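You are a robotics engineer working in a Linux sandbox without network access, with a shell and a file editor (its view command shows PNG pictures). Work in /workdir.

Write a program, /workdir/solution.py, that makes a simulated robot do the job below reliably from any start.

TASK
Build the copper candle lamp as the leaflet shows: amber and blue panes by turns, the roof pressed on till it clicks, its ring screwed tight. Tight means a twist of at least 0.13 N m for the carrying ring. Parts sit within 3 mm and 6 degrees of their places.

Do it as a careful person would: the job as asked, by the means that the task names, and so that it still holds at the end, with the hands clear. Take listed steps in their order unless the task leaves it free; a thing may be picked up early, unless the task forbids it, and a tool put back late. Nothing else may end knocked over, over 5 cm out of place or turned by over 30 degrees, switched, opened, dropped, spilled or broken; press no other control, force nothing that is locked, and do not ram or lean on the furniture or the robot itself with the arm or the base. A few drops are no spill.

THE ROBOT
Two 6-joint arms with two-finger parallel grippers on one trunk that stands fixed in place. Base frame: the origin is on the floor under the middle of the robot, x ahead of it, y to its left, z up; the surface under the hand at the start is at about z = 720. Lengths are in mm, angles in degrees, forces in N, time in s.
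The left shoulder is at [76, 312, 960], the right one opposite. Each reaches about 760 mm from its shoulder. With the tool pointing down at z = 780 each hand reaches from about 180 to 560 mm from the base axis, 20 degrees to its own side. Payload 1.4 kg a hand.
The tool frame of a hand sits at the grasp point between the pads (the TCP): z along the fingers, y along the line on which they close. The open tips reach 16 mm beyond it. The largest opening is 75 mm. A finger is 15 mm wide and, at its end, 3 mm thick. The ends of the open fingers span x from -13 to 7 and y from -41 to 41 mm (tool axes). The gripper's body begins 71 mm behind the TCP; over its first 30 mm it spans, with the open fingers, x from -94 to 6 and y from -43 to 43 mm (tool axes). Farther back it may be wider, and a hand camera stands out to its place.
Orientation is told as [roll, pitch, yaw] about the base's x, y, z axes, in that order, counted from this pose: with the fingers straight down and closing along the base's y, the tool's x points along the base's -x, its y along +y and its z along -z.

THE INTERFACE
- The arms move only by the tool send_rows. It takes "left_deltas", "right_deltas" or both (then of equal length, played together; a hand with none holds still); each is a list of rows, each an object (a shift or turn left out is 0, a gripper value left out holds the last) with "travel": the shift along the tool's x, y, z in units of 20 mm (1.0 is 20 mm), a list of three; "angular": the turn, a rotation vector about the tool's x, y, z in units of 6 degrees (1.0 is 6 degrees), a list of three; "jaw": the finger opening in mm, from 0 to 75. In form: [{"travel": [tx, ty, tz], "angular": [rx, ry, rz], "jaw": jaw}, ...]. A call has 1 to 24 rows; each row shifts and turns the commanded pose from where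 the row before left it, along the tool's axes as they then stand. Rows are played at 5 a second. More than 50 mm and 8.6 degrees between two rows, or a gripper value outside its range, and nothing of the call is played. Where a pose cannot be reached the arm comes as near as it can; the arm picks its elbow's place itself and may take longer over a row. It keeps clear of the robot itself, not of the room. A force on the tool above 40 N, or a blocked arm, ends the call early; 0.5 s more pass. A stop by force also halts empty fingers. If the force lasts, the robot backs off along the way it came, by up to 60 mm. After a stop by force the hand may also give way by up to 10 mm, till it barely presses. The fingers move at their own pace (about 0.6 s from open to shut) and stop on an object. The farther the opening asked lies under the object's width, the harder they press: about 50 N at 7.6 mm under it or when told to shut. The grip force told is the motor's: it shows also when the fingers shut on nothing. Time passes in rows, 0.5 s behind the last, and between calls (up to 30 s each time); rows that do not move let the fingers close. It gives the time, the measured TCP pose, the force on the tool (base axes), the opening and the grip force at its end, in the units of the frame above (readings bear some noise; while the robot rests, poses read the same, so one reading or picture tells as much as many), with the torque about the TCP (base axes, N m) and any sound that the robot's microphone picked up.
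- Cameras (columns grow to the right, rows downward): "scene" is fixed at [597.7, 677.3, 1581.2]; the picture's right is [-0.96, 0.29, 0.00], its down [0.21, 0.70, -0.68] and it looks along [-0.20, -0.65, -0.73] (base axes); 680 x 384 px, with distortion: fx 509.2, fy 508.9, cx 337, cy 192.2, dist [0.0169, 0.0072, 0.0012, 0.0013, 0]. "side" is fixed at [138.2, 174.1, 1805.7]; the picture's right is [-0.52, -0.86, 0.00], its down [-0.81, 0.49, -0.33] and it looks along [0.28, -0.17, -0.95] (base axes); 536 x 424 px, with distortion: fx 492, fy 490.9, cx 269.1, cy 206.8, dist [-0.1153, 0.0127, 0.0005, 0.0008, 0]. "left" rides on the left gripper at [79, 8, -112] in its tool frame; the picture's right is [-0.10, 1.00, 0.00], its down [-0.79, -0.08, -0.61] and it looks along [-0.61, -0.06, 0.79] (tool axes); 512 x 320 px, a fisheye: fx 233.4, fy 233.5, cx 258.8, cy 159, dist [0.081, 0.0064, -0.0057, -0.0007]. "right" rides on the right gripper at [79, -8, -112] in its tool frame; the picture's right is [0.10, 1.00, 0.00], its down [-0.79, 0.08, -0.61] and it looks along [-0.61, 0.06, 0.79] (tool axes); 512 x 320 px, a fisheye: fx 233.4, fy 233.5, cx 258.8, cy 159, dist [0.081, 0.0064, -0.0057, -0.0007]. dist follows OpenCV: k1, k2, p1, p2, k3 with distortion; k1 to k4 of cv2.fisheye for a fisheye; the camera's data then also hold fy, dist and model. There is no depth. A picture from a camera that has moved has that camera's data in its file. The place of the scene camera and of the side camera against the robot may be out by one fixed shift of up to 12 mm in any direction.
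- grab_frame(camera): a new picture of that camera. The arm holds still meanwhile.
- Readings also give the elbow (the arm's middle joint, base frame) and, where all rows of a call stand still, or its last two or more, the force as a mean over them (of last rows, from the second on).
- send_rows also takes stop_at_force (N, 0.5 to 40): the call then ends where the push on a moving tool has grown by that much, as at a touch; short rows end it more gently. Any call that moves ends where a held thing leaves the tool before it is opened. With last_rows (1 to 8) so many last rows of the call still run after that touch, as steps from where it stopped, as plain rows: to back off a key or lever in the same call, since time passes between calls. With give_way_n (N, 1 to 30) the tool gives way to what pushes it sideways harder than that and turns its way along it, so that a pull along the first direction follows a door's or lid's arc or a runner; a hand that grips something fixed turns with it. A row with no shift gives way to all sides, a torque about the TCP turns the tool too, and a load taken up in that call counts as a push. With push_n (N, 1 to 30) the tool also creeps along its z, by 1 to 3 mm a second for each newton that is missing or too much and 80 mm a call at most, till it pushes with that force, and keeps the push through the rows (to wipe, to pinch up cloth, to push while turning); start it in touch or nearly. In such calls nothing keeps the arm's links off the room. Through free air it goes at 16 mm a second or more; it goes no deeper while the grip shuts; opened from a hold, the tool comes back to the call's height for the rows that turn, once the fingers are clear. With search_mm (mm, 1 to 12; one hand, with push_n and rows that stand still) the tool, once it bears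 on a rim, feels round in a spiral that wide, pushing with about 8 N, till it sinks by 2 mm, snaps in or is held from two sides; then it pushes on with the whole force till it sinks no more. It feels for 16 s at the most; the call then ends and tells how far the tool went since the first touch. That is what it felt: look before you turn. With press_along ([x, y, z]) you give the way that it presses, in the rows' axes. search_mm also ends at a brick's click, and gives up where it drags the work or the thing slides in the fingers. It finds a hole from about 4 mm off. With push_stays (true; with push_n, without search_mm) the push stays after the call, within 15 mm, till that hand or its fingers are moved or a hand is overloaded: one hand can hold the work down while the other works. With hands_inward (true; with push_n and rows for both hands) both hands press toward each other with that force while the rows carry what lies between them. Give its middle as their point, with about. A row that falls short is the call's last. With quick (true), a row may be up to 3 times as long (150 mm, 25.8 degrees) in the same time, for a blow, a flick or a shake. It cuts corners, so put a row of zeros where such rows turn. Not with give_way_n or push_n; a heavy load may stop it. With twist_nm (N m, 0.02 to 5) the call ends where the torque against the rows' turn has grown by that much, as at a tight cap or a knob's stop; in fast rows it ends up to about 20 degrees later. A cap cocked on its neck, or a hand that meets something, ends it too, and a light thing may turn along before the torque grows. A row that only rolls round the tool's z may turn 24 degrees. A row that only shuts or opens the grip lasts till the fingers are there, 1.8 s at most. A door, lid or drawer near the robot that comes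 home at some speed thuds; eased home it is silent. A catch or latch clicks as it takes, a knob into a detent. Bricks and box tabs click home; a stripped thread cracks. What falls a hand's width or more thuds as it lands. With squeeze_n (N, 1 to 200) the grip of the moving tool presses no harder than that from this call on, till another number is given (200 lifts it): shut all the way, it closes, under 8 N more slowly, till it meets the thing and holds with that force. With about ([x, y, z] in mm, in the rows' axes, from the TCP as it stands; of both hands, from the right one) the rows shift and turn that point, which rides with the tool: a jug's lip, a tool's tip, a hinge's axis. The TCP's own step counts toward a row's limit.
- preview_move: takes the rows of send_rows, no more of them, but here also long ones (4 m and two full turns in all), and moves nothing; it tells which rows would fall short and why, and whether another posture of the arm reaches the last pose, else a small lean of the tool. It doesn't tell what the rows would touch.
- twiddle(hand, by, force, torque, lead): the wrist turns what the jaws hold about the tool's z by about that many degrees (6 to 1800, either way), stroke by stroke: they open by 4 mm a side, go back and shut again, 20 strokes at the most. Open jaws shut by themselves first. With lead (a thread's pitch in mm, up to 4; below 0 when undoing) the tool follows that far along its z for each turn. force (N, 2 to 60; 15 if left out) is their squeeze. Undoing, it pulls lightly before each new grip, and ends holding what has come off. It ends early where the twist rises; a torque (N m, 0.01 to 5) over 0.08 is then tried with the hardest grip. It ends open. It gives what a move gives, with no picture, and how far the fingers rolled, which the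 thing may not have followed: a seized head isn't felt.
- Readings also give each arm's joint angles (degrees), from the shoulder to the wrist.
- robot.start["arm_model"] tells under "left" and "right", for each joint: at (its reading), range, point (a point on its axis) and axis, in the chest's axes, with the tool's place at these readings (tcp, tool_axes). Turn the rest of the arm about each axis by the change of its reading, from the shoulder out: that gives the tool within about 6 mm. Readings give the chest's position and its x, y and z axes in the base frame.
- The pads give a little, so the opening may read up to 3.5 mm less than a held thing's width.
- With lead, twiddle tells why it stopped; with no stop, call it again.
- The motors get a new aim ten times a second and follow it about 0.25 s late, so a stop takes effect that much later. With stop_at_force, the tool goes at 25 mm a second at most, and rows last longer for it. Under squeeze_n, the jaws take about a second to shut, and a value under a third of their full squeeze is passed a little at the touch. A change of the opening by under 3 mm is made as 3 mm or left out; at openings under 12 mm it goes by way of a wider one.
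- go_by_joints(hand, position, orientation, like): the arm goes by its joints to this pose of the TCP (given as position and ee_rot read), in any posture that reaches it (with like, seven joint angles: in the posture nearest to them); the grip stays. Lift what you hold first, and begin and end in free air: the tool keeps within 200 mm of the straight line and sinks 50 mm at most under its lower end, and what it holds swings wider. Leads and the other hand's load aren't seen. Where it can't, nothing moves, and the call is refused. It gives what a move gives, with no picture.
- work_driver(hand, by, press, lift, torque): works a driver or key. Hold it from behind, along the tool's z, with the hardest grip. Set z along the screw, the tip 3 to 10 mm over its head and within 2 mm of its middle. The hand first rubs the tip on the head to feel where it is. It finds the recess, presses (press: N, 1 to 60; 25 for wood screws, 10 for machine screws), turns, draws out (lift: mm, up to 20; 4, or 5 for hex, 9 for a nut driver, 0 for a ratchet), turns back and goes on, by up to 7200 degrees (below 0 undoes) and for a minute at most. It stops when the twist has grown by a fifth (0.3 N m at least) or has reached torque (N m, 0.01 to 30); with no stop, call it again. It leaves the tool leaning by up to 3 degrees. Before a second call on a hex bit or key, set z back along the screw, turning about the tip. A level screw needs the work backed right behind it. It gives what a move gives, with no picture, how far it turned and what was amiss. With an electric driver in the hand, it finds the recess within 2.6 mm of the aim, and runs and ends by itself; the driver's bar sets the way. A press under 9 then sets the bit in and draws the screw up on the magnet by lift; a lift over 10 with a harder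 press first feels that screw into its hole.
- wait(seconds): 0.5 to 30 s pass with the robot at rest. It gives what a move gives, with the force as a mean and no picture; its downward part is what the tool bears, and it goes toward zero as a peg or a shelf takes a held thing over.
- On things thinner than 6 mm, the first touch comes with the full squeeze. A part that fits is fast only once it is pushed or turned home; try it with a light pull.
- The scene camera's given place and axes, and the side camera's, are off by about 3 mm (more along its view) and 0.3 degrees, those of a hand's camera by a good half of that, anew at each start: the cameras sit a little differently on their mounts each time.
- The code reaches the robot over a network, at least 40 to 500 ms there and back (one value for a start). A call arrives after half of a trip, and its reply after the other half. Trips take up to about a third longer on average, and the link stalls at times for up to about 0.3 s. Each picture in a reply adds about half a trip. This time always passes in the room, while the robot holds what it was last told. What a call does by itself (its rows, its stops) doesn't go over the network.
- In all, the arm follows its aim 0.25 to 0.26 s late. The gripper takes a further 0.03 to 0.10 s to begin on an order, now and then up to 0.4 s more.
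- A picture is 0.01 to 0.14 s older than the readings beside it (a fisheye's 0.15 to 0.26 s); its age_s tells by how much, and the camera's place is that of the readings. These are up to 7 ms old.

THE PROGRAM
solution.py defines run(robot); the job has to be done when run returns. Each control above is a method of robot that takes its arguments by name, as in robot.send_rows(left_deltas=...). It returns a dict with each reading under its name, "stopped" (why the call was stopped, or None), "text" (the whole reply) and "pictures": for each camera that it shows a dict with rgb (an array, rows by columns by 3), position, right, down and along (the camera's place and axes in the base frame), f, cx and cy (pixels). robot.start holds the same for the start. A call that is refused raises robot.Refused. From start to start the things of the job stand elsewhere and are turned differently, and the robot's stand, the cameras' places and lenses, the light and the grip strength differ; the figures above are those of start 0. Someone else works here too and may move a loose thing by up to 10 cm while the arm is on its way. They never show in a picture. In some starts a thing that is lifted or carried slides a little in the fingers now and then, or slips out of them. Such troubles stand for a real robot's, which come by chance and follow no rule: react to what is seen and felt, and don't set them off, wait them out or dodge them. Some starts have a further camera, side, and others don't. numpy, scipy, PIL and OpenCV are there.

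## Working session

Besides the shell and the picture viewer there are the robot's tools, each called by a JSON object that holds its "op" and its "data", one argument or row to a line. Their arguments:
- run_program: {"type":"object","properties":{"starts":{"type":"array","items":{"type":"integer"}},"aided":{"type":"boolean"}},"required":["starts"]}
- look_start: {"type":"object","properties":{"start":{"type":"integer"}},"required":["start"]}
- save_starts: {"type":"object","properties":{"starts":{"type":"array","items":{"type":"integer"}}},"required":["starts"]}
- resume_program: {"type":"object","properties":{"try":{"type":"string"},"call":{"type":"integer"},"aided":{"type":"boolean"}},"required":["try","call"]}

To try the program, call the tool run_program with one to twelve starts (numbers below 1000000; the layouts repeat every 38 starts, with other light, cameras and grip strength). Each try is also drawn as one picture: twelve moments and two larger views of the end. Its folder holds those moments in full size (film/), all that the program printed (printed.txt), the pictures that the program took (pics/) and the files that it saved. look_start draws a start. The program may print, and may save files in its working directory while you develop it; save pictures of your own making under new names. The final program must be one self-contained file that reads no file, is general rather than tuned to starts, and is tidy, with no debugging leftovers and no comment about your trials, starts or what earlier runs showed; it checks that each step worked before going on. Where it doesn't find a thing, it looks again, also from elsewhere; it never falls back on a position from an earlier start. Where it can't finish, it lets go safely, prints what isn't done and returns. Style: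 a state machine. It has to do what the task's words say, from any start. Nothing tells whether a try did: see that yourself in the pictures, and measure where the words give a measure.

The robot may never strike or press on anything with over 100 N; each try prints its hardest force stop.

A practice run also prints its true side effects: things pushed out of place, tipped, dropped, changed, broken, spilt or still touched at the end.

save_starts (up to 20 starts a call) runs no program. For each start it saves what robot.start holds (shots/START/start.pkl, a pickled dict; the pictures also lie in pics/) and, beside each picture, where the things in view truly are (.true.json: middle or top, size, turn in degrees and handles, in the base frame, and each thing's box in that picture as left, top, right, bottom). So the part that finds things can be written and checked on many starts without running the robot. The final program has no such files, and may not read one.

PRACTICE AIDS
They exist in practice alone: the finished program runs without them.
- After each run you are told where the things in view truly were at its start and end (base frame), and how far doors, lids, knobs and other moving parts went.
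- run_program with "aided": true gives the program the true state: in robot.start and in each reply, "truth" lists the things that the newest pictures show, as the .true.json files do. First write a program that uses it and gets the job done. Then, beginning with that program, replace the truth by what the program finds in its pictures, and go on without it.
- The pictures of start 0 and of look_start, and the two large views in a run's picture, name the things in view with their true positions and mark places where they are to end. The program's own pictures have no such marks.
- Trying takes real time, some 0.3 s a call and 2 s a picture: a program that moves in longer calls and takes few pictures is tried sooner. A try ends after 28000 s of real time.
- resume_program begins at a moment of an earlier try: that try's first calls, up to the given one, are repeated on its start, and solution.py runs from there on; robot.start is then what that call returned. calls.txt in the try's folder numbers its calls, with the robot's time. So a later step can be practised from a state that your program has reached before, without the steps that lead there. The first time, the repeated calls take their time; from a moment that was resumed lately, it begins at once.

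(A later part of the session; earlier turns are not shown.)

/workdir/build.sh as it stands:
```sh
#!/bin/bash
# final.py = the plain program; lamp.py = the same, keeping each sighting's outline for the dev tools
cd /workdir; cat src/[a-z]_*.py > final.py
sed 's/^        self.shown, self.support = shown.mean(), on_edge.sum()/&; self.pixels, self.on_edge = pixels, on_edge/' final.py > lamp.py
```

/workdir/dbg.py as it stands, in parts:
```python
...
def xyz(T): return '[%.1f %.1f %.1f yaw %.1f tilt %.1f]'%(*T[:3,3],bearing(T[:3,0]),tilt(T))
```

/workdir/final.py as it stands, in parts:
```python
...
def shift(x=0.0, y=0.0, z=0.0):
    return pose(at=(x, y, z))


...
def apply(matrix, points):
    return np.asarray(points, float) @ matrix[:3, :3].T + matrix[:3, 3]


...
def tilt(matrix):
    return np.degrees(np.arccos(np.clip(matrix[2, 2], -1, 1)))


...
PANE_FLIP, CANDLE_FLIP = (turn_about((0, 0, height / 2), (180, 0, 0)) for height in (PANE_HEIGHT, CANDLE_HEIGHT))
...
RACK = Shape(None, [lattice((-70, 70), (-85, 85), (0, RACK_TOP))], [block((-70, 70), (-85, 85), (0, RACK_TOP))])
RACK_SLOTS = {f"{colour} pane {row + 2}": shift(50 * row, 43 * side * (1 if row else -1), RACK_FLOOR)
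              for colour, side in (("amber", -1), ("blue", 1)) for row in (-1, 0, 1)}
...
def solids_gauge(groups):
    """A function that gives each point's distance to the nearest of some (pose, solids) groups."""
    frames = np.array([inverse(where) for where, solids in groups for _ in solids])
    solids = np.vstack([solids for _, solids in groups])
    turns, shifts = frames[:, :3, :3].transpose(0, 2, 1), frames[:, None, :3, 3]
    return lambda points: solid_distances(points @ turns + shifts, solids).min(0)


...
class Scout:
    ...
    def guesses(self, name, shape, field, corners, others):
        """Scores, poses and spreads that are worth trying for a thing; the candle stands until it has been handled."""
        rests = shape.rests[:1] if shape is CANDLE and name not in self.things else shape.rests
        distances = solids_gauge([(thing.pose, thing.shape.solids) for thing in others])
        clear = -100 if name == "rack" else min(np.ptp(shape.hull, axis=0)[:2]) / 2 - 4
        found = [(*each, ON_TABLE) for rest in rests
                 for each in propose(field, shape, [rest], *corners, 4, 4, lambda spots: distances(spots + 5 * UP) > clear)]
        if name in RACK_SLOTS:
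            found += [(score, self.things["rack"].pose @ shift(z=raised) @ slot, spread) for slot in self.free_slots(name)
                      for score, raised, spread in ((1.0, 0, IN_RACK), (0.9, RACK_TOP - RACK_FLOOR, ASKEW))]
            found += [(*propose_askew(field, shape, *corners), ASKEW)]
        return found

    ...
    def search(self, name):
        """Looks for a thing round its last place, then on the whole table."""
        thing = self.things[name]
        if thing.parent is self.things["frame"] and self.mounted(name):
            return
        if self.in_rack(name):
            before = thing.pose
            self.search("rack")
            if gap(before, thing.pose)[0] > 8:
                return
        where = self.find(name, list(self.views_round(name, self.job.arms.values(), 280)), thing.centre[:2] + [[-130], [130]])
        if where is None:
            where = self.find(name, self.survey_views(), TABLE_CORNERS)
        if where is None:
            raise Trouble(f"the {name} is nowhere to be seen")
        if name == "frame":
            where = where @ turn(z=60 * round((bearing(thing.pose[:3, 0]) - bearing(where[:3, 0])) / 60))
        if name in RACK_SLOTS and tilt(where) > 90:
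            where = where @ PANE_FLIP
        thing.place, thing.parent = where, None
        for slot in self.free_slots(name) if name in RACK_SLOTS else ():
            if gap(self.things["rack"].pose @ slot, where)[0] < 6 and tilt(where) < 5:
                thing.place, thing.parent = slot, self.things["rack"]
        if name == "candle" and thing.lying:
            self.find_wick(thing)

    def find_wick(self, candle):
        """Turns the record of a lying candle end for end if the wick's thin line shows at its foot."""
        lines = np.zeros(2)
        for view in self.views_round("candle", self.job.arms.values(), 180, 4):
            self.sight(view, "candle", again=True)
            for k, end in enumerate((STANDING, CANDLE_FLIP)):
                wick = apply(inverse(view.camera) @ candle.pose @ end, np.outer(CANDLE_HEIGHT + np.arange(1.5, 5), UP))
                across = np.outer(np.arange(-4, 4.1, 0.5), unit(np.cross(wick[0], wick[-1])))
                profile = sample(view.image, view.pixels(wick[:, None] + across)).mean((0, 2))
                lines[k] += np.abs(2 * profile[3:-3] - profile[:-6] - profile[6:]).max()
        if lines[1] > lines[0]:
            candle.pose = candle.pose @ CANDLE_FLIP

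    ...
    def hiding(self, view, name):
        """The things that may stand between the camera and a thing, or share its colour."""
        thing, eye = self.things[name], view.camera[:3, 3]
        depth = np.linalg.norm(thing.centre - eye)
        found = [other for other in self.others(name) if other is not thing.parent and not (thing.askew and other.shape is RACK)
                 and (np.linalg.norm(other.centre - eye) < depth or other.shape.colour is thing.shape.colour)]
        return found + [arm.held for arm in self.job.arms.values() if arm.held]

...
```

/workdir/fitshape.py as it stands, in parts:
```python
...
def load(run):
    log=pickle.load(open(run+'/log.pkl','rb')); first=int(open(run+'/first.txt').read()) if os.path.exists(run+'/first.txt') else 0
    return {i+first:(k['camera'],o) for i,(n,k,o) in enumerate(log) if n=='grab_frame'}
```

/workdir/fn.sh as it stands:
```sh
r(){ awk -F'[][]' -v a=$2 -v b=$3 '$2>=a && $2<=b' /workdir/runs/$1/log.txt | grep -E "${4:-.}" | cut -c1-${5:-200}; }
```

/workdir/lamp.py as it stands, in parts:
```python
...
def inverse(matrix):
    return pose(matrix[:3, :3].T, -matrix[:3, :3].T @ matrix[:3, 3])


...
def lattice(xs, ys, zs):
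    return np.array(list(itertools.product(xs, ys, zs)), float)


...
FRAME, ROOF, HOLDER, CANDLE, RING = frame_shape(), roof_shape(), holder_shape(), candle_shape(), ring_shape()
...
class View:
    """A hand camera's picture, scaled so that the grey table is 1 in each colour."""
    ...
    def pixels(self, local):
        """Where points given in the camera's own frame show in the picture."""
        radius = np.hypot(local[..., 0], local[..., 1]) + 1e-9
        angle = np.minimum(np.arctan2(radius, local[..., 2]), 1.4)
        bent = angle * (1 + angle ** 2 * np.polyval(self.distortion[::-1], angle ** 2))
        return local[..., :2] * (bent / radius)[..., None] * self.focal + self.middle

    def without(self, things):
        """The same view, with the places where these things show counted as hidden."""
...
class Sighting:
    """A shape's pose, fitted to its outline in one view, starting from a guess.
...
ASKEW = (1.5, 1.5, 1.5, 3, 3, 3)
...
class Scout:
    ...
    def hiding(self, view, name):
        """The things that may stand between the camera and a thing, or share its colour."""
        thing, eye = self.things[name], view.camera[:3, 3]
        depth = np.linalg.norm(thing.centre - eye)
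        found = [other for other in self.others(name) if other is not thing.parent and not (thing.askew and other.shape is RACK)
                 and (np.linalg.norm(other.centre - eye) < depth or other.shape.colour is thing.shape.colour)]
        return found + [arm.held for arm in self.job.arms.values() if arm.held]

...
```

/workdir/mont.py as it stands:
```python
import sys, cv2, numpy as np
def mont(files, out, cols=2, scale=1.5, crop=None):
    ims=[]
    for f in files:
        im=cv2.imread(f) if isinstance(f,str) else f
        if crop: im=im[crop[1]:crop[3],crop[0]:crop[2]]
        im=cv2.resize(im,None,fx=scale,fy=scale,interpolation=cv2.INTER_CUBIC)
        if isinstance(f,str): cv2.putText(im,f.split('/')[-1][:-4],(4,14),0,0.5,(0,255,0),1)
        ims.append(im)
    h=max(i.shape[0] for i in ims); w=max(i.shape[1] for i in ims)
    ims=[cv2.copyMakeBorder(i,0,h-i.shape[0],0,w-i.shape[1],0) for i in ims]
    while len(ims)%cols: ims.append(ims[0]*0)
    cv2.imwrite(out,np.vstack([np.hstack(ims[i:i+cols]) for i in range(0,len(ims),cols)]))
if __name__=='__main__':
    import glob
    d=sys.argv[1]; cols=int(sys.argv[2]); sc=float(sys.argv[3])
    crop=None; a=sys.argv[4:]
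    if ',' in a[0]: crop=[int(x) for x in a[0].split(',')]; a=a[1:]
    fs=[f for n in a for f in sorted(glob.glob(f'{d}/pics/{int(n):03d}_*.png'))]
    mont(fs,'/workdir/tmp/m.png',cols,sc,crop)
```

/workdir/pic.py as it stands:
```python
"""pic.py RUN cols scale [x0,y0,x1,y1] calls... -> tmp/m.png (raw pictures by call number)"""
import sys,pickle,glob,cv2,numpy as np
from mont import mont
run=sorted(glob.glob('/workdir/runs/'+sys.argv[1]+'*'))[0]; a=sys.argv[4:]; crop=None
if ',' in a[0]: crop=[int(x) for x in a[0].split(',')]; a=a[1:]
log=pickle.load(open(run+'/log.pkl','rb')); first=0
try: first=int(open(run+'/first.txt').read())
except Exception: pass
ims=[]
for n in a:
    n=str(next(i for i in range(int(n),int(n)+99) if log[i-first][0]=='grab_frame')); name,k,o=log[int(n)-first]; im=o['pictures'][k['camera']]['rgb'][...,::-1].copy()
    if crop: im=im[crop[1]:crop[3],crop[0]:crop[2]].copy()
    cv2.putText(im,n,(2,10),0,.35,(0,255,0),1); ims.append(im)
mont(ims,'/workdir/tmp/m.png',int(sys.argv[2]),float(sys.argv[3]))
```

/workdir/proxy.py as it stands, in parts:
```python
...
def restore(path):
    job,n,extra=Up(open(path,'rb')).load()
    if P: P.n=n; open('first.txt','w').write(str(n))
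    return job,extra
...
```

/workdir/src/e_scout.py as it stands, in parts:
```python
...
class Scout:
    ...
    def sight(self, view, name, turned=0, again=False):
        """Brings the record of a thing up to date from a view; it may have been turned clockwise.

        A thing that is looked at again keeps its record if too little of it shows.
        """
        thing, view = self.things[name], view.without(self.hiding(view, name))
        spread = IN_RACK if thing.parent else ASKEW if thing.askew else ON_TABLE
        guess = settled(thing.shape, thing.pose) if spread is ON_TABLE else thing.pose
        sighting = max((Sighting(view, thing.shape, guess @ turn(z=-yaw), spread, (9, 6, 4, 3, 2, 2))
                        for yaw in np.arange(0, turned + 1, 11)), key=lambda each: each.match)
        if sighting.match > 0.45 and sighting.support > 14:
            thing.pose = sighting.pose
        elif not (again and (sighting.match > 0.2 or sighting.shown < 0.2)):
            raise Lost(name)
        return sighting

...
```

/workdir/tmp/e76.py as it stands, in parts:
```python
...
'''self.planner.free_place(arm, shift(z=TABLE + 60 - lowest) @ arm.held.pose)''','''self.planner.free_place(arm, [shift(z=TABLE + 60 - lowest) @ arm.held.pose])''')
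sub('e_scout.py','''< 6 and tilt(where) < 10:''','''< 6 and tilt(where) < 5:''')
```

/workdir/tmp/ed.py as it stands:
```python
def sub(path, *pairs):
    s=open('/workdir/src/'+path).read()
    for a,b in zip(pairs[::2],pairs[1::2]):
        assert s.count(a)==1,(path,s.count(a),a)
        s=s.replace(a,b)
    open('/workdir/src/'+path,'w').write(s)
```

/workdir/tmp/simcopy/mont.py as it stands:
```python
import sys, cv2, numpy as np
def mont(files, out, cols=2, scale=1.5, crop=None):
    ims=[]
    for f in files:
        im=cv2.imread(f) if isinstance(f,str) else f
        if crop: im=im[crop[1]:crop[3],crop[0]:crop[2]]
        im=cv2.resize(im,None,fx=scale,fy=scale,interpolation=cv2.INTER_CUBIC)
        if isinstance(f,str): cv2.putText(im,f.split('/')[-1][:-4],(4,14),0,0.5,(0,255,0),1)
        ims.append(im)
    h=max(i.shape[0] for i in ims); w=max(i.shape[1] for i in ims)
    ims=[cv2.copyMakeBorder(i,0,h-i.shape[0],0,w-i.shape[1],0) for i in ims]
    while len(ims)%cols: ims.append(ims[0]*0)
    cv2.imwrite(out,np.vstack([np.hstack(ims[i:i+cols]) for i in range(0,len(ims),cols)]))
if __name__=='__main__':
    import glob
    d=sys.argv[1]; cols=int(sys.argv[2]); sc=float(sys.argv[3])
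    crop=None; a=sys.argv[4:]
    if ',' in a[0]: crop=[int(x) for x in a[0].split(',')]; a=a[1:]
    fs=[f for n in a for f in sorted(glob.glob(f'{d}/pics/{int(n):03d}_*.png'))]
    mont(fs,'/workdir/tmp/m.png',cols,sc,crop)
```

```bash
cd /workdir; cat src/f_plan.py
```

```text
# ---------------------------------------------------------------- planning

STANDOFF = shift(z=-55)
ALL_ROUND = range(0, 360, 15)
SLOTS = [turn(z=30 + 60 * k) @ shift(SLOT_APOTHEM, 0, PANE_SEAT) for k in range(6)]
MEETINGS = np.random.default_rng(0).uniform((300, -200, 830, 0, 0, -120), (480, 200, 1000, 110, 75, 120), (1500, 6))
FIRST_STROKE = 90
HANDY = 0.2
SHORTEST_SLIDE = 15
FINGER_ROOM = 12


class Handling:
    """How a part is held and where it goes.

    grips are tool poses in the part's frame, seats its poses in the lamp's frame.
    lift takes it clear of where it stood; hover is the height over its seat at which it clears the posts,
    and entry the height at which it begins to go in.
    dip is how far the fingers feel their way past a pane's face before they shut.
    """

    def __init__(self, grips, width, squeeze, seats=(), lift=30, hover=30, entry=0.0, dip=0.0):
        self.grips, self.width, self.squeeze, self.seats = grips, width, squeeze, seats
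        self.lift, self.hover, self.entry, self.dip = lift, hover, entry, dip
        self.gape = min(width + 20, 66)


def grips_at(point, yaws, leans):
    """Tool poses, in a part's own frame, that bring the pads to either side of a point."""
    return [tool_pose(point, yaw, lean) @ shift(*-PAD) for yaw in yaws for lean in leans]


def grips_across(height, beside, asides, leans):
    """Grips from the side on a part's axis, for when it lies on the table."""
    return [shift(z=height) @ turn(z=aside) @ turn(x=-90) @ grip
            for aside in asides for grip in grips_at((0, 0, beside), (90, -90), leans)]


def grips_over_face(heights, leans):
    """Grips that bring the fingertips to a pane's two edges, just clear of either face."""
    return [shift(z=height) @ turn(z=face) @ turn(y=90) @ tool_pose((0, 0, 7 + abs(lean) / 8), yaw, lean) @ shift(*-TIP)
            for height, face, yaw, lean in itertools.product(heights, (0, 180), (0, 180), leans)]


def seats_at(height, step):
    return [shift(z=height) @ turn(z=yaw) for yaw in range(0, 360, step)]


POST_GRIPS = [turn(z=60 * k) @ grip for k in range(6) for grip in grips_at((POST_RADIUS, 0, 106), (0, 180), (0, 12, 24, 36))]
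HANDLING = {
    FRAME: Handling(POST_GRIPS, 18, 60, lift=5),
    HOLDER: Handling(grips_at((0, 0, 41), ALL_ROUND, (-36, -20, 0, 18, 24, 30, 36, 46)), 30, 35, seats_at(HOLDER_SEAT, 5),
                     hover=122, entry=FLOOR_HEIGHT - HOLDER_SEAT),
    CANDLE: Handling(grips_at((0, 0, 38), ALL_ROUND, (-36, -20, 0, 10, 18, 26, 34, 46)), 22, 30, seats_at(CANDLE_SEAT, 5),
                     hover=94, entry=HOLDER_SEAT + HOLDER_HEIGHT - CANDLE_SEAT),
    ROOF: Handling(grips_at((0, 0, 74), range(0, 360, 10), (0, 15, 25, 35, 45)), 28, 60, seats_at(ROOF_SEAT, 60),
                   entry=POST_TOP - ROOF_SEAT),
    ROOFED_FRAME: Handling(grips_at((0, 0, ROOF_SEAT + 75), range(0, 360, 10), (10, 17, 24)), 28, 60, lift=40),
    RING: Handling(grips_at((0, 0, EYE_CENTRE + 4), (0, 180), (10, 20, 30, 40)), 2 * EYE_WIRE, 40, seats_at(RING_SEAT, 10),
                   lift=42, entry=ROOF_SEAT + STUD_TOP - RING_SEAT),
    **{shape: Handling(grips_at((0, 0, PANE_HEIGHT - 8), (0, 180), (0, 8, 16, 24, 32)), PANE_WIDTH, 18,
                       lift=100, hover=114, entry=POST_TOP - PANE_SEAT) for shape in PANE.values()},
}
LYING = {
    HOLDER: Handling(grips_across(3, 0, (-16, 0, 16), range(-36, 37, 12)), 38, 35),
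    CANDLE: Handling(grips_across(9, 3, (-16, 0, 16), range(-36, 37, 12)), 22, 30),
    RING: Handling(grips_across(1.5, 3, (-16, 0, 16), range(-48, 61, 12)), 22, 40),
    **{shape: Handling(grips_over_face((11, 22, 35, 49, 63, 76, 87), range(-30, 61, 15)), PANE_WIDTH, 18, lift=45, dip=12)
       for shape in PANE.values()},
}
RING_BY_RIM = Handling(grips_at((0, 0, EYE_CENTRE), (90, 270), (10, 20, 30, 40)), 2 * (EYE_RADIUS + EYE_WIRE) - 1, 40, lift=46)

Plan = collections.namedtuple("Plan", "rating name arm grip seats meeting spot", defaults=(0,) + (None,) * 6)


def best_of(plans):
    return max([Plan(), *plans], key=lambda plan: plan.rating)


def handling_of(thing):
    return (LYING if thing.lying else HANDLING)[thing.shape]


def way_up(thing):
    """The moves (base frame) that lift a thing; a pane that leans is first set upright, lest it jam in a slot."""
    lift = shift(z=handling_of(thing).lift)
    if thing.lying or not thing.askew:
        return [lift]
    upright = turn_about(apply(thing.pose, 8 * UP), tilt(thing.pose) * unit(np.cross(thing.pose[:3, 2], UP)))
    return [upright, lift @ upright]


def drop_height(shape, hand):
    """How high over its seat a part is let go: a pane as low as the fingertips stay above the posts."""
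    return POST_TOP + 7 - apply(hand, TIP)[2] if shape in PANE.values() else 0


def comfort(arm, tools, free_space):
    """How well an arm passes through some poses, from 0 to 1; below zero if it can't."""
    joints = [arm.joints_for(tool) for tool in tools]
    margin = min(joint_margin(each) for each in joints) - 1
    if margin < 0:
        return margin
    room = np.min([free_space(each) for each in joints]) - 1
    if room < 0:
        return room
    untried = 1 - 0.8 * max(map(arm.shuns, tools))
    return untried * np.sqrt(min(margin, 25) / 25 * min(room, 12) / 12) * np.cos(np.radians(joints[0][5]) / 3)


class Planner:
    """Chooses arms, grips and places."""

    def __init__(self, job):
        self.arms, self.room, self.things = list(job.arms.values()), job.room, job.room.things

    def rate_pick(self, arm, name):
        """A function that rates a grip on a thing where it stands."""
        thing = self.things[name]
        handling, moves = handling_of(thing), way_up(thing)
        free_space, when_shut = (arm.gauge(opening, ignore=(name,), alone=True) for opening in (handling.gape, handling.width - 4))

        def rate(grip):
            tool = thing.pose @ grip
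            rating = comfort(arm, [tool, tool @ STANDOFF, *(move @ tool for move in moves)], free_space)
            return rating if rating > 0 and when_shut(arm.joints_for(tool)).min() > 0 else 0
        return rate

    def rate_place(self, arm, name):
        """A function that rates a grip and a seat for putting a part in."""
        frame, shape = self.things["frame"].pose, SHAPES[name]
        handling = HANDLING[shape]
        free_space, known = arm.gauge(handling.width + 8, ignore=(name,), alone=True), {}

        def rate(grip, seat):
            hand = seat @ grip
            key = tuple(np.round(hand, 2).ravel())
            if key not in known:
                moves = [shift(z=z) for z in np.linspace(drop_height(shape, hand), handling.hover, 4)]
                if shape is RING:
                    moves += [turn(z=-share * FIRST_STROKE) for share in (0.5, 1)]
                between_posts = shape in (HOLDER, CANDLE) and abs(wrap(bearing(hand[:3, 1]), 60)) > 8
                known[key] = 0 if between_posts else max(comfort(arm, [frame @ move @ hand for move in moves], free_space), 0)
            return known[key]
        return rate

    def picks(self, name):
        """All the ways of picking a thing up."""
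        grips = handling_of(self.things[name]).grips
        plans = [Plan(rating, name, arm, grip) for arm in self.arms
                 for grip, rating in zip(grips, map(self.rate_pick(arm, name), grips))]
        return [plan for plan in plans if plan.rating > 0]

    def fitting(self, name, seats):
        """The best way of taking a part to one of its seats."""
        rates = {arm: self.rate_place(arm, name) for arm in self.arms}

        def placing(arm, grip):
            return max(rates[arm](grip, seat) for seat in seats)

        if not self.things[name].lying:
            return best_of(plan._replace(rating=plan.rating * placing(plan.arm, plan.grip), seats=seats)
                           for plan in self.picks(name))
        ends = (STANDING, PANE_FLIP) if name in RACK_SLOTS else (STANDING,)
        takes = {arm: [Plan(placing(arm, grip), name, arm, end @ grip) for grip in HANDLING[SHAPES[name]].grips for end in ends]
                 for arm in self.arms}
        plans = [plan._replace(rating=plan.rating * best_of(takes[plan.arm.other]).rating) for plan in self.picks(name)]
        for plan in sorted(plans, key=lambda plan: -plan.rating):
            meeting = self.meeting(plan, takes[plan.arm.other])
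            if meeting:
                return plan._replace(seats=seats, meeting=meeting)
        return Plan()

    def meeting(self, pick, takes):
        """The giver's pose and the taker's grip for passing a part from hand to hand; None if there are none."""
        giver, taker = pick.arm, pick.arm.other
        lying = LYING[SHAPES[pick.name]]
        gapes, needed = (lying.gape, HANDLING[SHAPES[pick.name]].gape), FINGER_ROOM + lying.dip
        hand = hand_spheres(pick.grip, gapes[0])
        takes = [take for take in takes if take.rating > 0 and spheres_apart(hand, hand_spheres(take.grip, gapes[1])) > needed]
        inward, choices = -np.sign(SHOULDER[giver.side][1]), []
        for *at, yaw, lean, roll in MEETINGS if takes else ():
            tool = tool_pose(at, inward * yaw, lean) @ turn(z=roll)
            margin = min(giver.margin(tool, tool @ STANDOFF), 25)
            for take in takes if margin > 8 else ():
                other = tool @ inverse(pick.grip) @ take.grip
                score = take.rating * min(margin, taker.margin(other, other @ STANDOFF) - 3) * (1300 - at[2])
                choices.append((score, tool, other, take.grip))
        distances = self.room.gauge()
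        for score, tool, other, grip in sorted(choices, key=lambda choice: -choice[0]):
            both = giver.spheres(giver.joints_for(tool), gapes[0]), taker.spheres(taker.joints_for(other), gapes[1])
            if score > 0 and spheres_apart(*both) > 3 and all((distances(centres) - radii).min() > 35 for centres, radii in both):
                return tool, grip
        return None

    def pane(self, left):
        """The plan for the handiest pane of the colour that is due, rated by the hardest of all that are left."""
        filled = {round((bearing(self.things[name].place[:3, 3]) - 30) / 60) % 6: name for name in RACK_SLOTS if name not in left}
        orders = [list(zip(left, order)) for order in itertools.permutations(set(range(6)) - set(filled))
                  if len({(k + ("blue" in name)) % 2 for k, name in [*zip(order, left), *filled.items()]}) == 1]
        plans = {(name, k): self.fitting(name, [SLOTS[k], SLOTS[k] @ turn(z=180)]) for name, k in set().union(*orders)}
        best = max(([plans[pair] for pair in order] for order in orders), key=lambda scheme: sorted(plan.rating for plan in scheme))
        due = best_of(plan for plan in best if SHAPES.get(plan.name) is SHAPES[left[0]])
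        return due._replace(rating=min(plan.rating for plan in best))

    def part(self, left):
        """The plan for the first of the parts that are left."""
        if left[0] not in RACK_SLOTS:
            return self.fitting(left[0], HANDLING[SHAPES[left[0]]].seats)
        plan = self.pane([name for name in left if name in RACK_SLOTS])
        if self.can_slide(left) and plan.rating > 0:
            rating = min(plan.rating, self.outlook("roof"), self.outlook("ring"), 2 * HANDY)
            return plan._replace(rating=rating * 0.4 ** self.drawbacks())
        return plan

    @staticmethod
    def can_slide(left):
        """The frame is slid by a post, which the fingers can't get round once panes are in."""
        return set(RACK_SLOTS) <= set(left)

    def outlook(self, name):
        """How well the handier arm could put a part in, wherever that part now stands."""
        handling = HANDLING[SHAPES[name]]
        return max(rate(grip, seat) for rate in (self.rate_place(arm, name) for arm in self.arms)
                   for grip in handling.grips for seat in handling.seats)

    def drawbacks(self):
        """Counts one if the lamp would stand too far off for either hand to turn its ring, and one if it would block that ring."""
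        frame = self.things["frame"]
        far = max(np.linalg.norm((frame.centre - shoulder)[:2]) for shoulder in SHOULDER.values()) > 535
        frame.shape = ROOFED_FRAME
        blocked = best_of(self.picks("ring")).rating < HANDY
        frame.shape = FRAME
        return int(far) + int(blocked)

    def pressing(self):
        """The plan for pressing on the roof's knob: the wrist gives the least where the hand leans the least."""
        plan = best_of(pick._replace(rating=pick.rating * pick.grip[2, 2] ** 16) for pick in self.picks("frame"))
        if plan.arm is None:
            raise Trouble("no hand can press the roof on")
        return plan._replace(name="roof", seats=HANDLING[ROOF].seats)

    def stroke(self, snug):
        """The arm, handling, grip and angle for the next turn of the ring; a snug one would slip in a grip on its rim."""
        ring, strokes = self.things["ring"].pose, []
        for arm, handling in itertools.product(self.arms, [HANDLING[RING]] + [RING_BY_RIM] * (not snug)):
            free_space = arm.gauge(handling.gape, ignore=("ring",), alone=True)
            for grip in handling.grips:
                rating, way = 1, gap(arm.pose, ring @ grip)[0]
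                for angle in range(0, 181, 15):
                    tool = ring @ turn(z=-angle) @ grip
                    rating = min(rating, comfort(arm, [tool, shift(z=handling.lift) @ tool], free_space))
                    if rating > 0 and angle >= 30:
                        strokes.append((angle * rating / (200 + way), arm, handling, grip, angle))
        if not strokes:
            raise Trouble("no hand can turn the ring")
        return max(strokes, key=lambda stroke: stroke[0])[1:]

    # -- handier places

    def free_spots(self, shape, ignore=()):
        """Points of the table near the robot that have room for a shape, in mixed order but the cramped ones last."""
        spots = lattice(np.arange(max(self.room.front + 40, 280), 560, 20), np.arange(self.room.right + 110, 320, 20), (TABLE,))
        spots = np.random.default_rng(0).permutation(spots)
        room = self.room.gauge(ignore=("table", *ignore))(spots + 10 * UP).min(0) - np.ptp(shape.hull, axis=0)[:2].max() / 2
        return spots[room > 15][np.argsort(-np.minimum(room[room > 15], 45), kind="stable")]

    def free_place(self, arm, likes, further=()):
        """A pose over a free spot, as high and as tilted as one of some others, to which an arm can bring its part, or None."""
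        shape, grip, free_space = arm.held.shape, inverse(arm.held.place), arm.gauge(arm.reading("opening") + 10)
        places = [shift(*spot[:2]) @ turn(z=yaw) @ shift(*-apply(like, shape.centre)[:2]) @ like
                  for like in likes for spot in self.free_spots(shape) for yaw in (0, 45, -45)]
        return next((where for where in [*places, *further]
                     if comfort(arm, [where @ grip, shift(z=30) @ where @ grip], free_space) > 0.05), None)

    def moving(self, left):
        """A way of setting the next part down where it is handier."""
        if left[0] in RACK_SLOTS:
            return Plan()
        thing, picks = self.things[left[0]], self.picks(left[0])
        here, middle, best = thing.pose, thing.centre, Plan()
        for spot, yaw in zip(self.free_spots(thing.shape, left[:1])[:25], itertools.cycle((0, 40, -40, 80, -80))):
            thing.pose = shift(*spot[:2]) @ turn(z=yaw) @ shift(*-middle[:2]) @ here
            rates = {arm: self.rate_pick(arm, left[0]) for arm in self.arms}
            plan = best_of(pick._replace(rating=pick.rating * rates[pick.arm](pick.grip), spot=thing.pose) for pick in picks)
            if plan.rating > best.rating:
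                best = best_of([best, plan._replace(rating=plan.rating * self.part(left).rating)])
            if best.rating > HANDY:
                break
        thing.pose = here
        return best

    def frame_spots(self):
        """Free places that the frame can be slid to, the handiest first."""
        frame = self.things["frame"]
        here = frame.pose[:3, 3] * [1, 1, 0] + TABLE * UP
        others = {name: thing for name, thing in self.things.items() if frame not in (thing, thing.parent)}
        distances = solids_gauge([(thing.pose, thing.shape.solids) for thing in others.values()])
        spots = lattice(np.arange(max(self.room.front + 72, 290), 560, 8), np.arange(-200, 280, 8), (TABLE,))
        room = distances(np.linspace(here, spots, 15).reshape(-1, 3) + 10 * UP).reshape(15, -1)
        free = (room[-1] > 92) & (room.min(0) > min(86, room[0, 0] - 1))
        far = {side: np.linalg.norm((spots - shoulder)[:, :2], axis=1) for side, shoulder in SHOULDER.items()}
        cost = np.maximum(far["left"] - 400, 0) + np.maximum(far["right"] - 510, 0) + 0.1 * np.linalg.norm(spots - here, axis=1)
        keep_off = 150 if frame.shape is FRAME else 200
        for name in others.keys() & {"holder", "candle", "ring"}:
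            cost += np.maximum(keep_off - np.linalg.norm(spots - others[name].centre, axis=1), 0)
        yaw = bearing(frame.pose[:3, 0])
        places = [shift(*spot) @ turn(z=yaw + wrap(bearing(spot - SHOULDER["left"]) + 30 - yaw, 60))
                  for spot in spots[free][np.argsort(cost[free])][:60]]
        return [where for where in places if sum(gap(where, frame.pose)) > SHORTEST_SLIDE][:40:4]

    def sliding(self, left):
        """A way of sliding the frame to a handier place, rated by the plan for the next part from there.

        The roofed lamp is moved, by its knob, only if it stands in the way of taking the ring.
        """
        frame, taking = self.things["frame"], best_of(self.picks(left[0])).rating
        picks = self.picks("frame") if self.can_slide(left) or (left == ["ring"] and taking < HANDY / 2) else []
        inside = [name for name, thing in self.things.items() if frame in (thing, thing.parent)]
        free_space = {arm: arm.gauge(HANDLING[frame.shape].gape, ignore=inside, alone=True) for arm in self.arms}
        here, best = frame.pose, Plan()
        for spot in self.frame_spots():
            way = [between(here, spot, share) for share in (0.3, 0.6, 1)] + [shift(z=30) @ spot]
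            eases = (comfort(pick.arm, [each @ pick.grip for each in way], free_space[pick.arm]) for pick in picks)
            plan = best_of(pick._replace(rating=pick.rating * ease) for pick, ease in zip(picks, eases))
            if plan.rating > 0:
                frame.pose = spot
                rating = self.part(left).rating or 0.04 * bool(not taking and self.picks(left[0]))
                best = best_of([best, plan._replace(rating=rating, spot=spot)])
                frame.pose = here
                if best.rating > HANDY:
                    break
        return best
```

```bash
cd /workdir; cd tmp; python - <<'EOF'
from ed import sub
sub('e_scout.py','''        if sighting.match > 0.45 and sighting.support > 14:''','''        if sighting.match > (0.3 if thing.shape is CANDLE else 0.45) and sighting.support > 14:''')
sub('e_scout.py','''        A thing that is looked at again keeps its record if too little of it shows.
''','''        A thing that is looked at again keeps its record if too little of it shows. The candle's outline is faint.
''')
EOF
cd ..; . ./fn.sh; r 080_start21 290 336 . 220; python pic.py 080_start21 3 1 293 296 299 303 306 309 312 315 316
```

```text
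[290] STATE choose ['amber pane 1'] amber pane 3 left 0.00 meet=False spot=None t=497
[290] Setback: no hand can put the amber pane 1 in
[290] STATE recover ['amber pane 1'] none t=497
[292]   jaws left 74 -> 74.5 N 0.1
[294]   jaws right 74 -> 74.5 N 0.0
[300] cand amber pane 1 3 [(0.32, 0.75, 509, 265, 146), (0.11, 0.25, 461, 254, 0), (0.11, 0.24, 520, 169, 0)]
[300] FOUND amber pane 1 [561.6 254.6 747.7 yaw 178.4 tilt 33.1] parent False
[300] STATE choose ['amber pane 1'] none t=516
[300] STATE pick ['amber pane 1'] amber pane 1 left 0.00 meet=True spot=None t=516
[301]   jaws left 66 -> 66.3 N 0.0
[303]   see amber pane 1 0.78/1.00 [560.0 254.3 747.0 yaw 179.1 tilt 31.2] 
[305]   see amber pane 1 0.24/1.00 [560.8 254.9 747.1 yaw 179.7 tilt 31.3] 
[307]   see amber pane 1 0.27/1.00 [559.1 252.5 747.1 yaw 179.8 tilt 30.9] 
[309]   see amber pane 1 0.28/1.00 [559.0 253.4 747.0 yaw 179.8 tilt 30.9] 
[311]   see amber pane 1 0.27/1.00 [558.9 251.8 747.2 yaw 180.0 tilt 31.1] 
[314]   see amber pane 1 0.82/0.98 [564.3 253.5 750.3 yaw 179.3 tilt 31.4] 
[316]   see amber pane 1 0.01/1.00 [563.8 253.7 750.1 yaw 179.3 tilt 31.5] 
[316] Setback: the amber pane 1 is not where it was
[316] STATE recover ['amber pane 1'] amber pane 1 left 0.00 meet=True spot=None t=533
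[318]   jaws left 75 -> 74.9 N 0.0
[320]   jaws right 75 -> 74.5 N 0.0
[327] cand amber pane 1 3 [(0.23, 0.22, 463, 256, 0), (0.19, 0.48, 533, 312, 99), (0.13, 0.27, 515, 170, 0)]
[329] cand amber pane 1 4 [(0.17, 0.22, 463, 256, 0), (0.11, 0.4, 550, 288, 48), (0.1, 0.27, 515, 170, 0)]
[332] cand amber pane 1 5 [(0.29, 0.82, 517, 261, 150), (0.16, 0.22, 463, 256, 0), (0.14, 0.18, 564, 255, 0)]
[334] cand amber pane 1 6 [(0.29, 0.82, 565, 264, 28), (0.14, 0.18, 564, 255, 0), (0.13, 0.2, 559, 255, 1)]
[336] cand amber pane 1 7 [(0.31, 0.83, 517, 261, 151), (0.17, 0.18, 564, 255, 0), (0.15, 0.2, 559, 255, 1)]
[336] FOUND amber pane 1 [565.1 264.3 731.0 yaw 176.9 tilt 28.9] parent False
[336] STATE choose ['amber pane 1'] amber pane 1 left 0.00 meet=True spot=None t=575
[336] Setback: no hand can put the amber pane 1 in
[336] STATE recover ['amber pane 1'] none t=575
```

View /workdir/tmp/m.png

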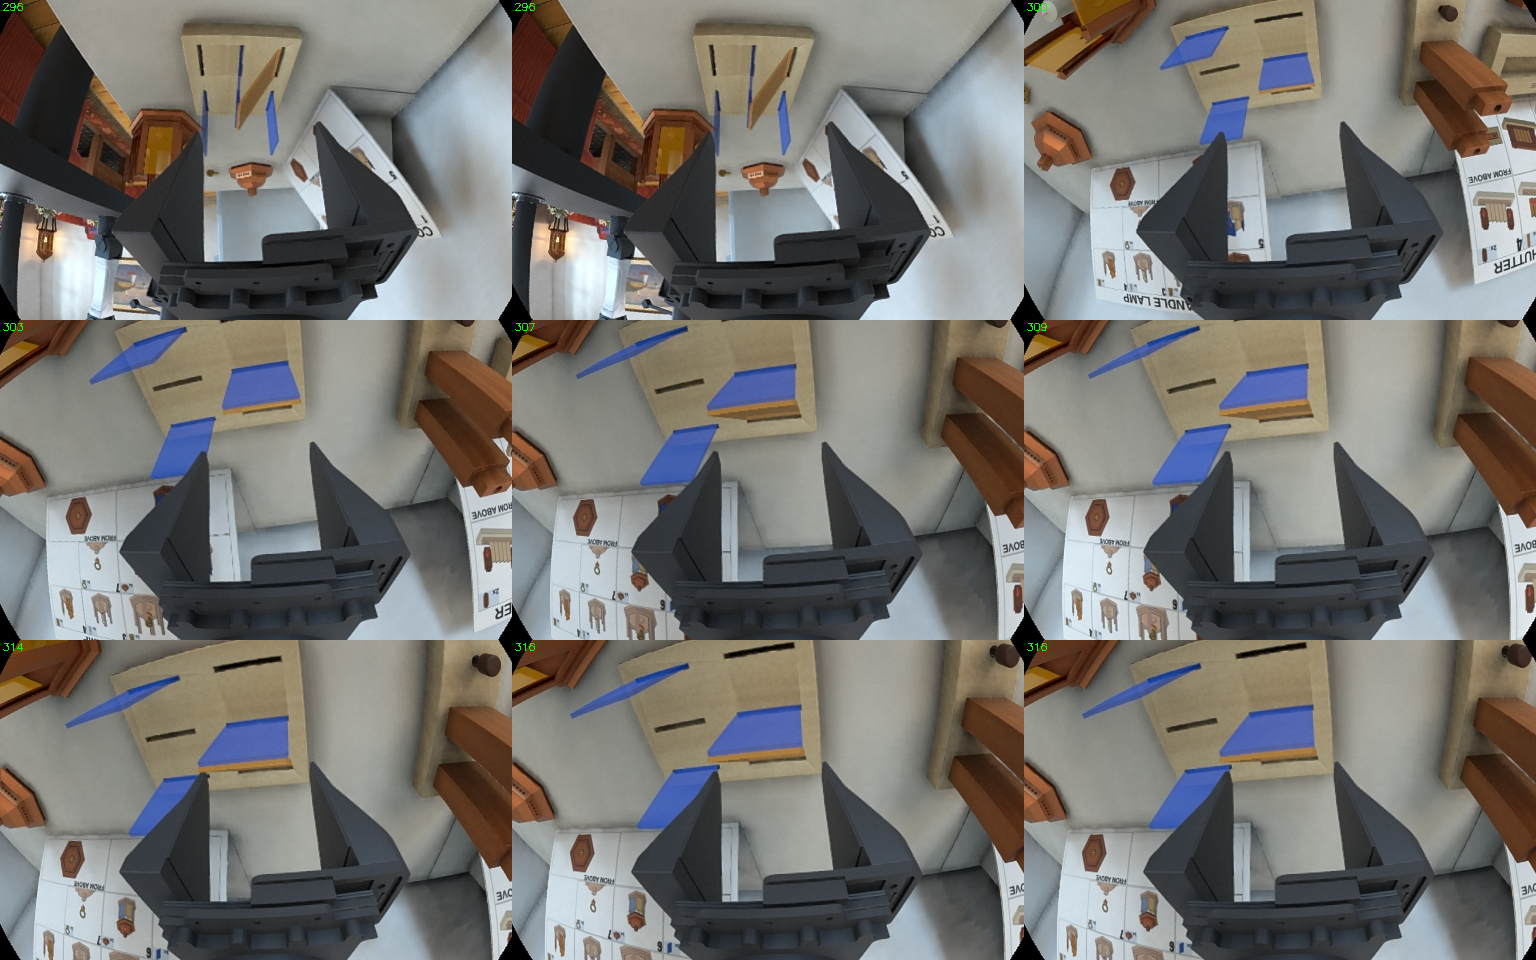

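```bash
cd /workdir/tmp; python - <<'EOF'
from ed import sub
sub('e_scout.py','''        depth = np.linalg.norm(thing.centre - eye)
''','''        depth = np.linalg.norm(thing.centre - eye) + 25 * thing.askew
''',
'''        if name in RACK_SLOTS and tilt(where) > 90:
            where = where @ PANE_FLIP
''','''        if name in RACK_SLOTS:
            where = self.out_of_rack(thing.shape, where @ PANE_FLIP if tilt(where) > 90 else where)
''',
'''    def find_wick(self, candle):''','''    def out_of_rack(self, shape, where):
        """A pane's pose, moved up along its length if it leans too far for a slot and yet reaches into the rack."""
        distances = solids_gauge([(self.things["rack"].pose, RACK.solids)])
        raised = [where @ shift(z=z) for z in range(0, 25, 2)] if 0.35 < abs(where[2, 0]) < 0.8 else []
        return next((each for each in raised if distances(apply(each, shape.hull)).min() > -1), where)

    def find_wick(self, candle):''')
EOF
cd ..; ./build.sh; cat dev_resume.py; echo "080_start21/snap_choose336.pkl" > resume.txt; cp dev_resume.py solution.py
```

```text
import sys; sys.path.insert(0,'/workdir')
from proxy import *
def main(p):
    lines=[l.split() for l in open('/workdir/resume.txt') if l.strip()]
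    path,*opts=min(lines,key=lambda l: np.abs(np.subtract(Up(open('/workdir/runs/'+l[0],'rb')).load()[0].reply['left_position']+[0],p.start['left_position']+[0])).sum()+np.abs(np.subtract(Up(open('/workdir/runs/'+l[0],'rb')).load()[0].reply['right_position'],p.start['right_position'])).sum())
    job,name=restore('/workdir/runs/'+path)
    job.__dict__.setdefault('snug',False); job.scout.room=job.room
    stop=[o for o in opts if o.isdigit()]
    for o in opts:
        if o.startswith('lost:'):
            job.reply=p.start; job.setbacks=0; job.trouble=Lost(o[5:]); name='recover'
            for a in job.arms.values():
                if a.held: job.things[a.held_name]=Thing(a.held.shape,shift(*eval(opts[-1]),TABLE))
                a.held=a.held_name=None; a.mishaps.clear(); a.resume()
    first=getattr(job,name)
    job.survey=lambda: (job.__dict__.pop('survey'), first())[1]
    if stop:
        n=len(job.left)-int(stop[0]); g=Job.choose
        Job.choose=lambda j: j.withdraw if len(j.left)<=n else g(j)
    job.run()
def run(robot): guarded(robot,main)
```

{"op": "resume_program", "data": {
  "try": "080_start21",
  "call": 336
}}

```text
start 21: the program ran to its end; ended at 686 s after 60 calls; force stops 1, the hardest at 40 N; side effects: none; picture: runs/081_start21/film.png
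truly, at the start (base frame, mm): copper frame middle [527.0, -32.0, 780.0], turned -95.0 degrees; candle holder middle [387.0, -136.0, 743.0], turned -72.0 degrees; short candle middle [401.0, 58.0, 750.0], turned 53.0 degrees; amber pane middle [478.0, 244.0, 777.0], turned -93.0 degrees; blue pane middle [474.0, 158.0, 777.0], turned -93.0 degrees; amber pane middle [524.0, 155.0, 777.0], turned -93.0 degrees; blue pane middle [528.0, 241.0, 777.0], turned -93.0 degrees; amber pane middle [578.0, 239.0, 777.0], turned -93.0 degrees; blue pane middle [574.0, 153.0, 777.0], turned -93.0 degrees; copper roof middle [561.0, -250.0, 765.0], turned -88.0 degrees; carrying ring middle [438.0, -254.0, 728.0], turned 16.0 degrees; button peg middle [440.0, 440.0, 748.0], turned 180.0 degrees; button peg middle [490.0, 440.0, 748.0], turned 180.0 degrees; cedar rail middle [545.0, 440.0, 801.0], turned -90.0 degrees; drilled stile middle [390.0, 700.0, 738.0], turned -90.0 degrees; rail rack middle [525.0, 440.0, 733.0], turned -90.0 degrees
truly, at the end (base frame, mm): copper frame middle [374.0, 42.0, 780.0], turned -70.0 degrees; candle holder middle [373.0, 42.0, 756.0], turned -24.0 degrees; short candle middle [373.0, 42.0, 791.0], turned 99.0 degrees; amber pane middle [383.0, 95.0, 789.0], turned 170.0 degrees; blue pane middle [474.0, 158.0, 777.0], turned -93.0 degrees; amber pane middle [415.0, 7.0, 789.0], turned -130.0 degrees; blue pane middle [525.0, 241.0, 777.0], turned -93.0 degrees; amber pane middle [548.0, 241.0, 787.0], turned -93.0 degrees; blue pane middle [574.0, 153.0, 777.0], turned -93.0 degrees; copper roof middle [561.0, -250.0, 765.0], turned -88.0 degrees; carrying ring middle [438.0, -254.0, 728.0], turned 16.0 degrees; button peg middle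 [440.0, 440.0, 748.0], turned 180.0 degrees; button peg middle [490.0, 440.0, 748.0], turned 180.0 degrees; cedar rail middle [545.0, 440.0, 801.0], turned -90.0 degrees; rail rack middle [525.0, 440.0, 733.0], turned -90.0 degrees; cedar rail middle [605.0, 440.0, 801.0], turned -90.0 degrees
```

```bash
cd /workdir; cut -c1-220 runs/081_start21/log.txt; cat runs/081_start21/printed.txt
```

```text
[336] STATE choose ['amber pane 1'] amber pane 1 left 0.00 meet=True spot=None t=575
[336] Setback: no hand can put the amber pane 1 in
[336] STATE recover ['amber pane 1'] none t=575
[338]   jaws left 75 -> 74.9 N 0.1
[340]   jaws right 75 -> 74.5 N 0.1
[347] cand amber pane 1 3 [(0.37, 0.76, 517, 257, 150), (0.17, 0.23, 463, 255, 0), (0.14, 0.29, 559, 258, 0)]
[347] STATE choose ['amber pane 1'] none t=593
[347] Setback: no hand can put the amber pane 1 in
[347] STATE recover ['amber pane 1'] none t=593
[349]   jaws left 75 -> 74.9 N 0.1
[351]   jaws right 75 -> 74.5 N 0.0
[358] cand amber pane 1 3 [(0.37, 0.46, 462, 255, 2), (0.29, 0.37, 462, 255, 0), (0.29, 0.62, 566, 253, 30)]
[360] cand amber pane 1 4 [(0.39, 0.78, 561, 260, 33), (0.33, 0.46, 462, 255, 2), (0.27, 0.37, 462, 255, 0)]
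[362] cand amber pane 1 5 [(0.28, 0.72, 565, 251, 28), (0.28, 0.46, 462, 255, 2), (0.22, 0.37, 462, 255, 0)]
[365] cand amber pane 1 6 [(0.36, 0.77, 517, 259, 150), (0.22, 0.53, 568, 256, 0), (0.2, 0.52, 567, 255, 1)]
[365] STATE choose ['amber pane 1'] none t=629
[365] Setback: no hand can put the amber pane 1 in
[365] STATE recover ['amber pane 1'] none t=629
[367]   jaws left 75 -> 74.9 N 0.0
[369]   jaws right 75 -> 74.5 N 0.1
[375] cand amber pane 1 3 [(0.4, 0.8, 510, 253, 147), (0.29, 0.42, 462, 255, 1), (0.2, 0.23, 462, 255, 1)]
[375] STATE choose ['amber pane 1'] none t=649
[375] STATE pick ['amber pane 1'] amber pane 1 left 0.06 meet=True spot=None t=649
[376]   jaws left 66 -> 65.9 N 0.0
[378]   see amber pane 1 0.78/0.60 [560.1 258.0 745.9 yaw -0.6 tilt 32.0] 
[380]   see amber pane 1 0.00/0.48 [560.1 258.0 745.9 yaw -0.6 tilt 32.0] 
[380] Setback: the amber pane 1 is not where it was
[380] STATE recover ['amber pane 1'] amber pane 1 left 0.06 meet=True spot=None t=658
[381]   STOP stopped (left hand): the force on the tool passed its limit at 40 N (the readings are from after the stop); the commanded pose is now the measured one
[382]   jaws left 75 -> 74.9 N 0.0
[383]   jaws right 75 -> 74.5 N 0.0
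[390] cand amber pane 1 3 [(0.22, 0.5, 569, 251, 31), (0.16, 0.23, 463, 255, 0), (0.12, 0.23, 462, 255, 1)]
[392] cand amber pane 1 4 [(0.31, 0.86, 518, 259, 150), (0.2, 0.23, 463, 255, 0), (0.11, 0.23, 462, 255, 1)]
[392] STATE choose ['amber pane 1'] amber pane 1 left 0.06 meet=True spot=None t=677
[392] Setback: no hand can put the amber pane 1 in
[392] STATE withdraw ['amber pane 1'] none t=677
[393]   jaws left 75 -> 74.9 N 0.1
[395]   jaws right 75 -> 74.5 N 0.1
[396] STATE report ['amber pane 1'] none t=686
[396] Not done: the amber pane 1 is not put in; the blue pane 1 is not put in; the blue pane 2 is not put in; the blue pane 3 is not put in; the roof is not put in; the ring is not put in; the ring is not screwed tight
```

```bash
cd /workdir; python - <<'EOF'
import pickle
log=pickle.load(open('runs/081_start21/log.pkl','rb')); first=int(open('runs/081_start21/first.txt').read())
for n in range(376,384):
    name,k,o=log[n-first]
    print(n,name,len(k.get('left_deltas',[])),o.get('left_position'),o.get('left_ee_rot'),o.get('left_force'),o.get('left_joint angles'),(o.get('stopped') or '')[:50])
EOF
python pic.py 081_start21 2 1.25 378 380
```

```text
376 send_rows 1 [431.0, 245.7, 901.8] [2.3, -44.4, -9.6] [2.4, -0.4, -0.3] [9.3, -0.8, 0.0, 132.9, 3.6, 92.1, -0.2] 
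377 send_rows 9 [538.5, 235.8, 870.4] [4.2, -13.3, -54.7] [-5.1, 0.0, -1.7] [9.0, 46.3, 0.0, 63.8, 57.5, 83.5, -44.5] 
378 grab_frame 0 None None None None 
379 send_rows 9 [588.8, 224.3, 905.3] [0.6, -18.6, -3.7] [-5.9, 0.6, -3.6] [8.4, 64.2, 0.0, 22.8, 74.4, 92.1, 4.5] 
380 grab_frame 0 None None None None 
381 wait 0 [591.1, 224.2, 888.4] [0.7, -18.1, -3.8] [6.3, 0.3, -1.2] [8.4, 64.5, 0.0, 26.3, 71.2, 92.1, 4.4] stopped (left hand): the force on the tool passed 
382 send_rows 1 [586.1, 224.8, 889.7] [0.8, -17.1, -3.8] [4.9, -2.4, 1.1] [8.4, 63.8, 0.0, 27.1, 72.0, 92.1, 4.4] 
383 send_rows 0 [586.4, 224.8, 889.7] [0.8, -17.2, -3.8] [6.1, -1.8, 1.0] [8.4, 63.8, 0.0, 27.2, 71.9, 92.1, 4.4] 
```

View /workdir/tmp/m.png

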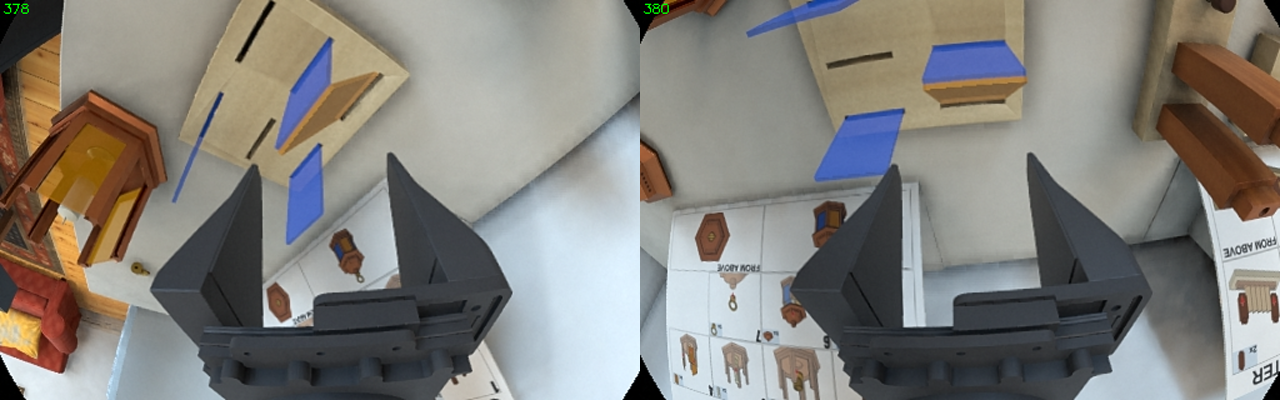

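```bash
cd /workdir; cat dbg.py | head -40; cat > tmp/see380.py <<'EOF'
import sys; sys.path.insert(0,'/workdir')
from proxy import *
import proxy; proxy.LOG=sys.stdout
log_=pickle.load(open('/workdir/runs/081_start21/log.pkl','rb')); first=336
j,_=restore('/workdir/runs/081_start21/snap_recover380.pkl')
th=j.things['amber pane 1']; ims=[]
for c in (378,380):
    name,k,o=log_[c-first]; v=View('left',o['pictures']['left'],j.calibration)
    im=cv2.resize(o['pictures']['left']['rgb'][...,::-1],None,fx=4,fy=4,interpolation=cv2.INTER_CUBIC)
    for nm,t in j.things.items():
        if 'pane' in nm and t.parent is not j.things['frame']:
            px=v.pixels(apply(inverse(v.camera)@t.pose,lattice((0,),(-26.5,26.5),(0,98))))[[0,1,3,2]]
            cv2.polylines(im,[np.round((px+0.5)*4).astype(np.int32)],True,(0,0,255) if 'amber' in nm else (0,255,0),1)
    ims.append(im[0:600,700:1400] if c==378 else im[0:600,700:1400])
    for hid in ([],j.scout.hiding(v,'amber pane 1')):
        s=Sighting(v.without(hid),th.shape,th.pose,ASKEW,(9,6,4,3,2,2)); print(c,len(hid),s.match,s.shown,xyz(s.pose))
cv2.imwrite('/workdir/tmp/m.png',np.hstack(ims))
EOF
python tmp/see380.py
```

```text
"""development helpers"""
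import pickle, glob, json, numpy as np, cv2, lamp as L
from lamp import *
from mont import mont
np.set_printoptions(precision=2,suppress=True,linewidth=170)
def raw(view): return np.clip(view.image*150,0,255).astype(np.uint8)[...,::-1].copy()
def draw(s,scale=3,pad=15,text=''):
    u=s.pixels; im=raw(s.view); H,W=im.shape[:2]
    x0,y0=np.clip(u.min(0)-pad,0,[W-20,H-20]).astype(int); x1,y1=np.clip(u.max(0)+pad,[x0+20,y0+20],[W,H]).astype(int)
    if scale>20: scale=scale/max(x1-x0,y1-y0)
    im=cv2.resize(im[y0:y1,x0:x1],None,fx=scale,fy=scale,interpolation=cv2.INTER_CUBIC)
    for p,w in zip(u,s.on_edge):
        q=((p-[x0,y0]+.5)*scale-.5).round().astype(int); cv2.circle(im,tuple(map(int,q)),1 if scale>2.5 else 0,(0,255,0) if w>.3 else (255,0,255),-1)
    cv2.putText(im,'%s %.2f/%.2f'%(text,s.match,s.shown),(2,12),0,.42,(0,255,255),1)
    return im
def xyz(T): return '[%.1f %.1f %.1f yaw %.1f tilt %.1f]'%(*T[:3,3],bearing(T[:3,0]),tilt(T))
378 0 0.8799057 0.99993455 [560.5 259.2 745.1 yaw -1.1 tilt 30.7]
378 3 0.8145128 0.5699689 [560.1 259.0 746.0 yaw -0.6 tilt 31.7]
380 0 0.0 0.4814815 [560.1 258.0 745.9 yaw -0.6 tilt 32.0]
380 4 0.0 0.4814815 [560.1 258.0 745.9 yaw -0.6 tilt 32.0]
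```

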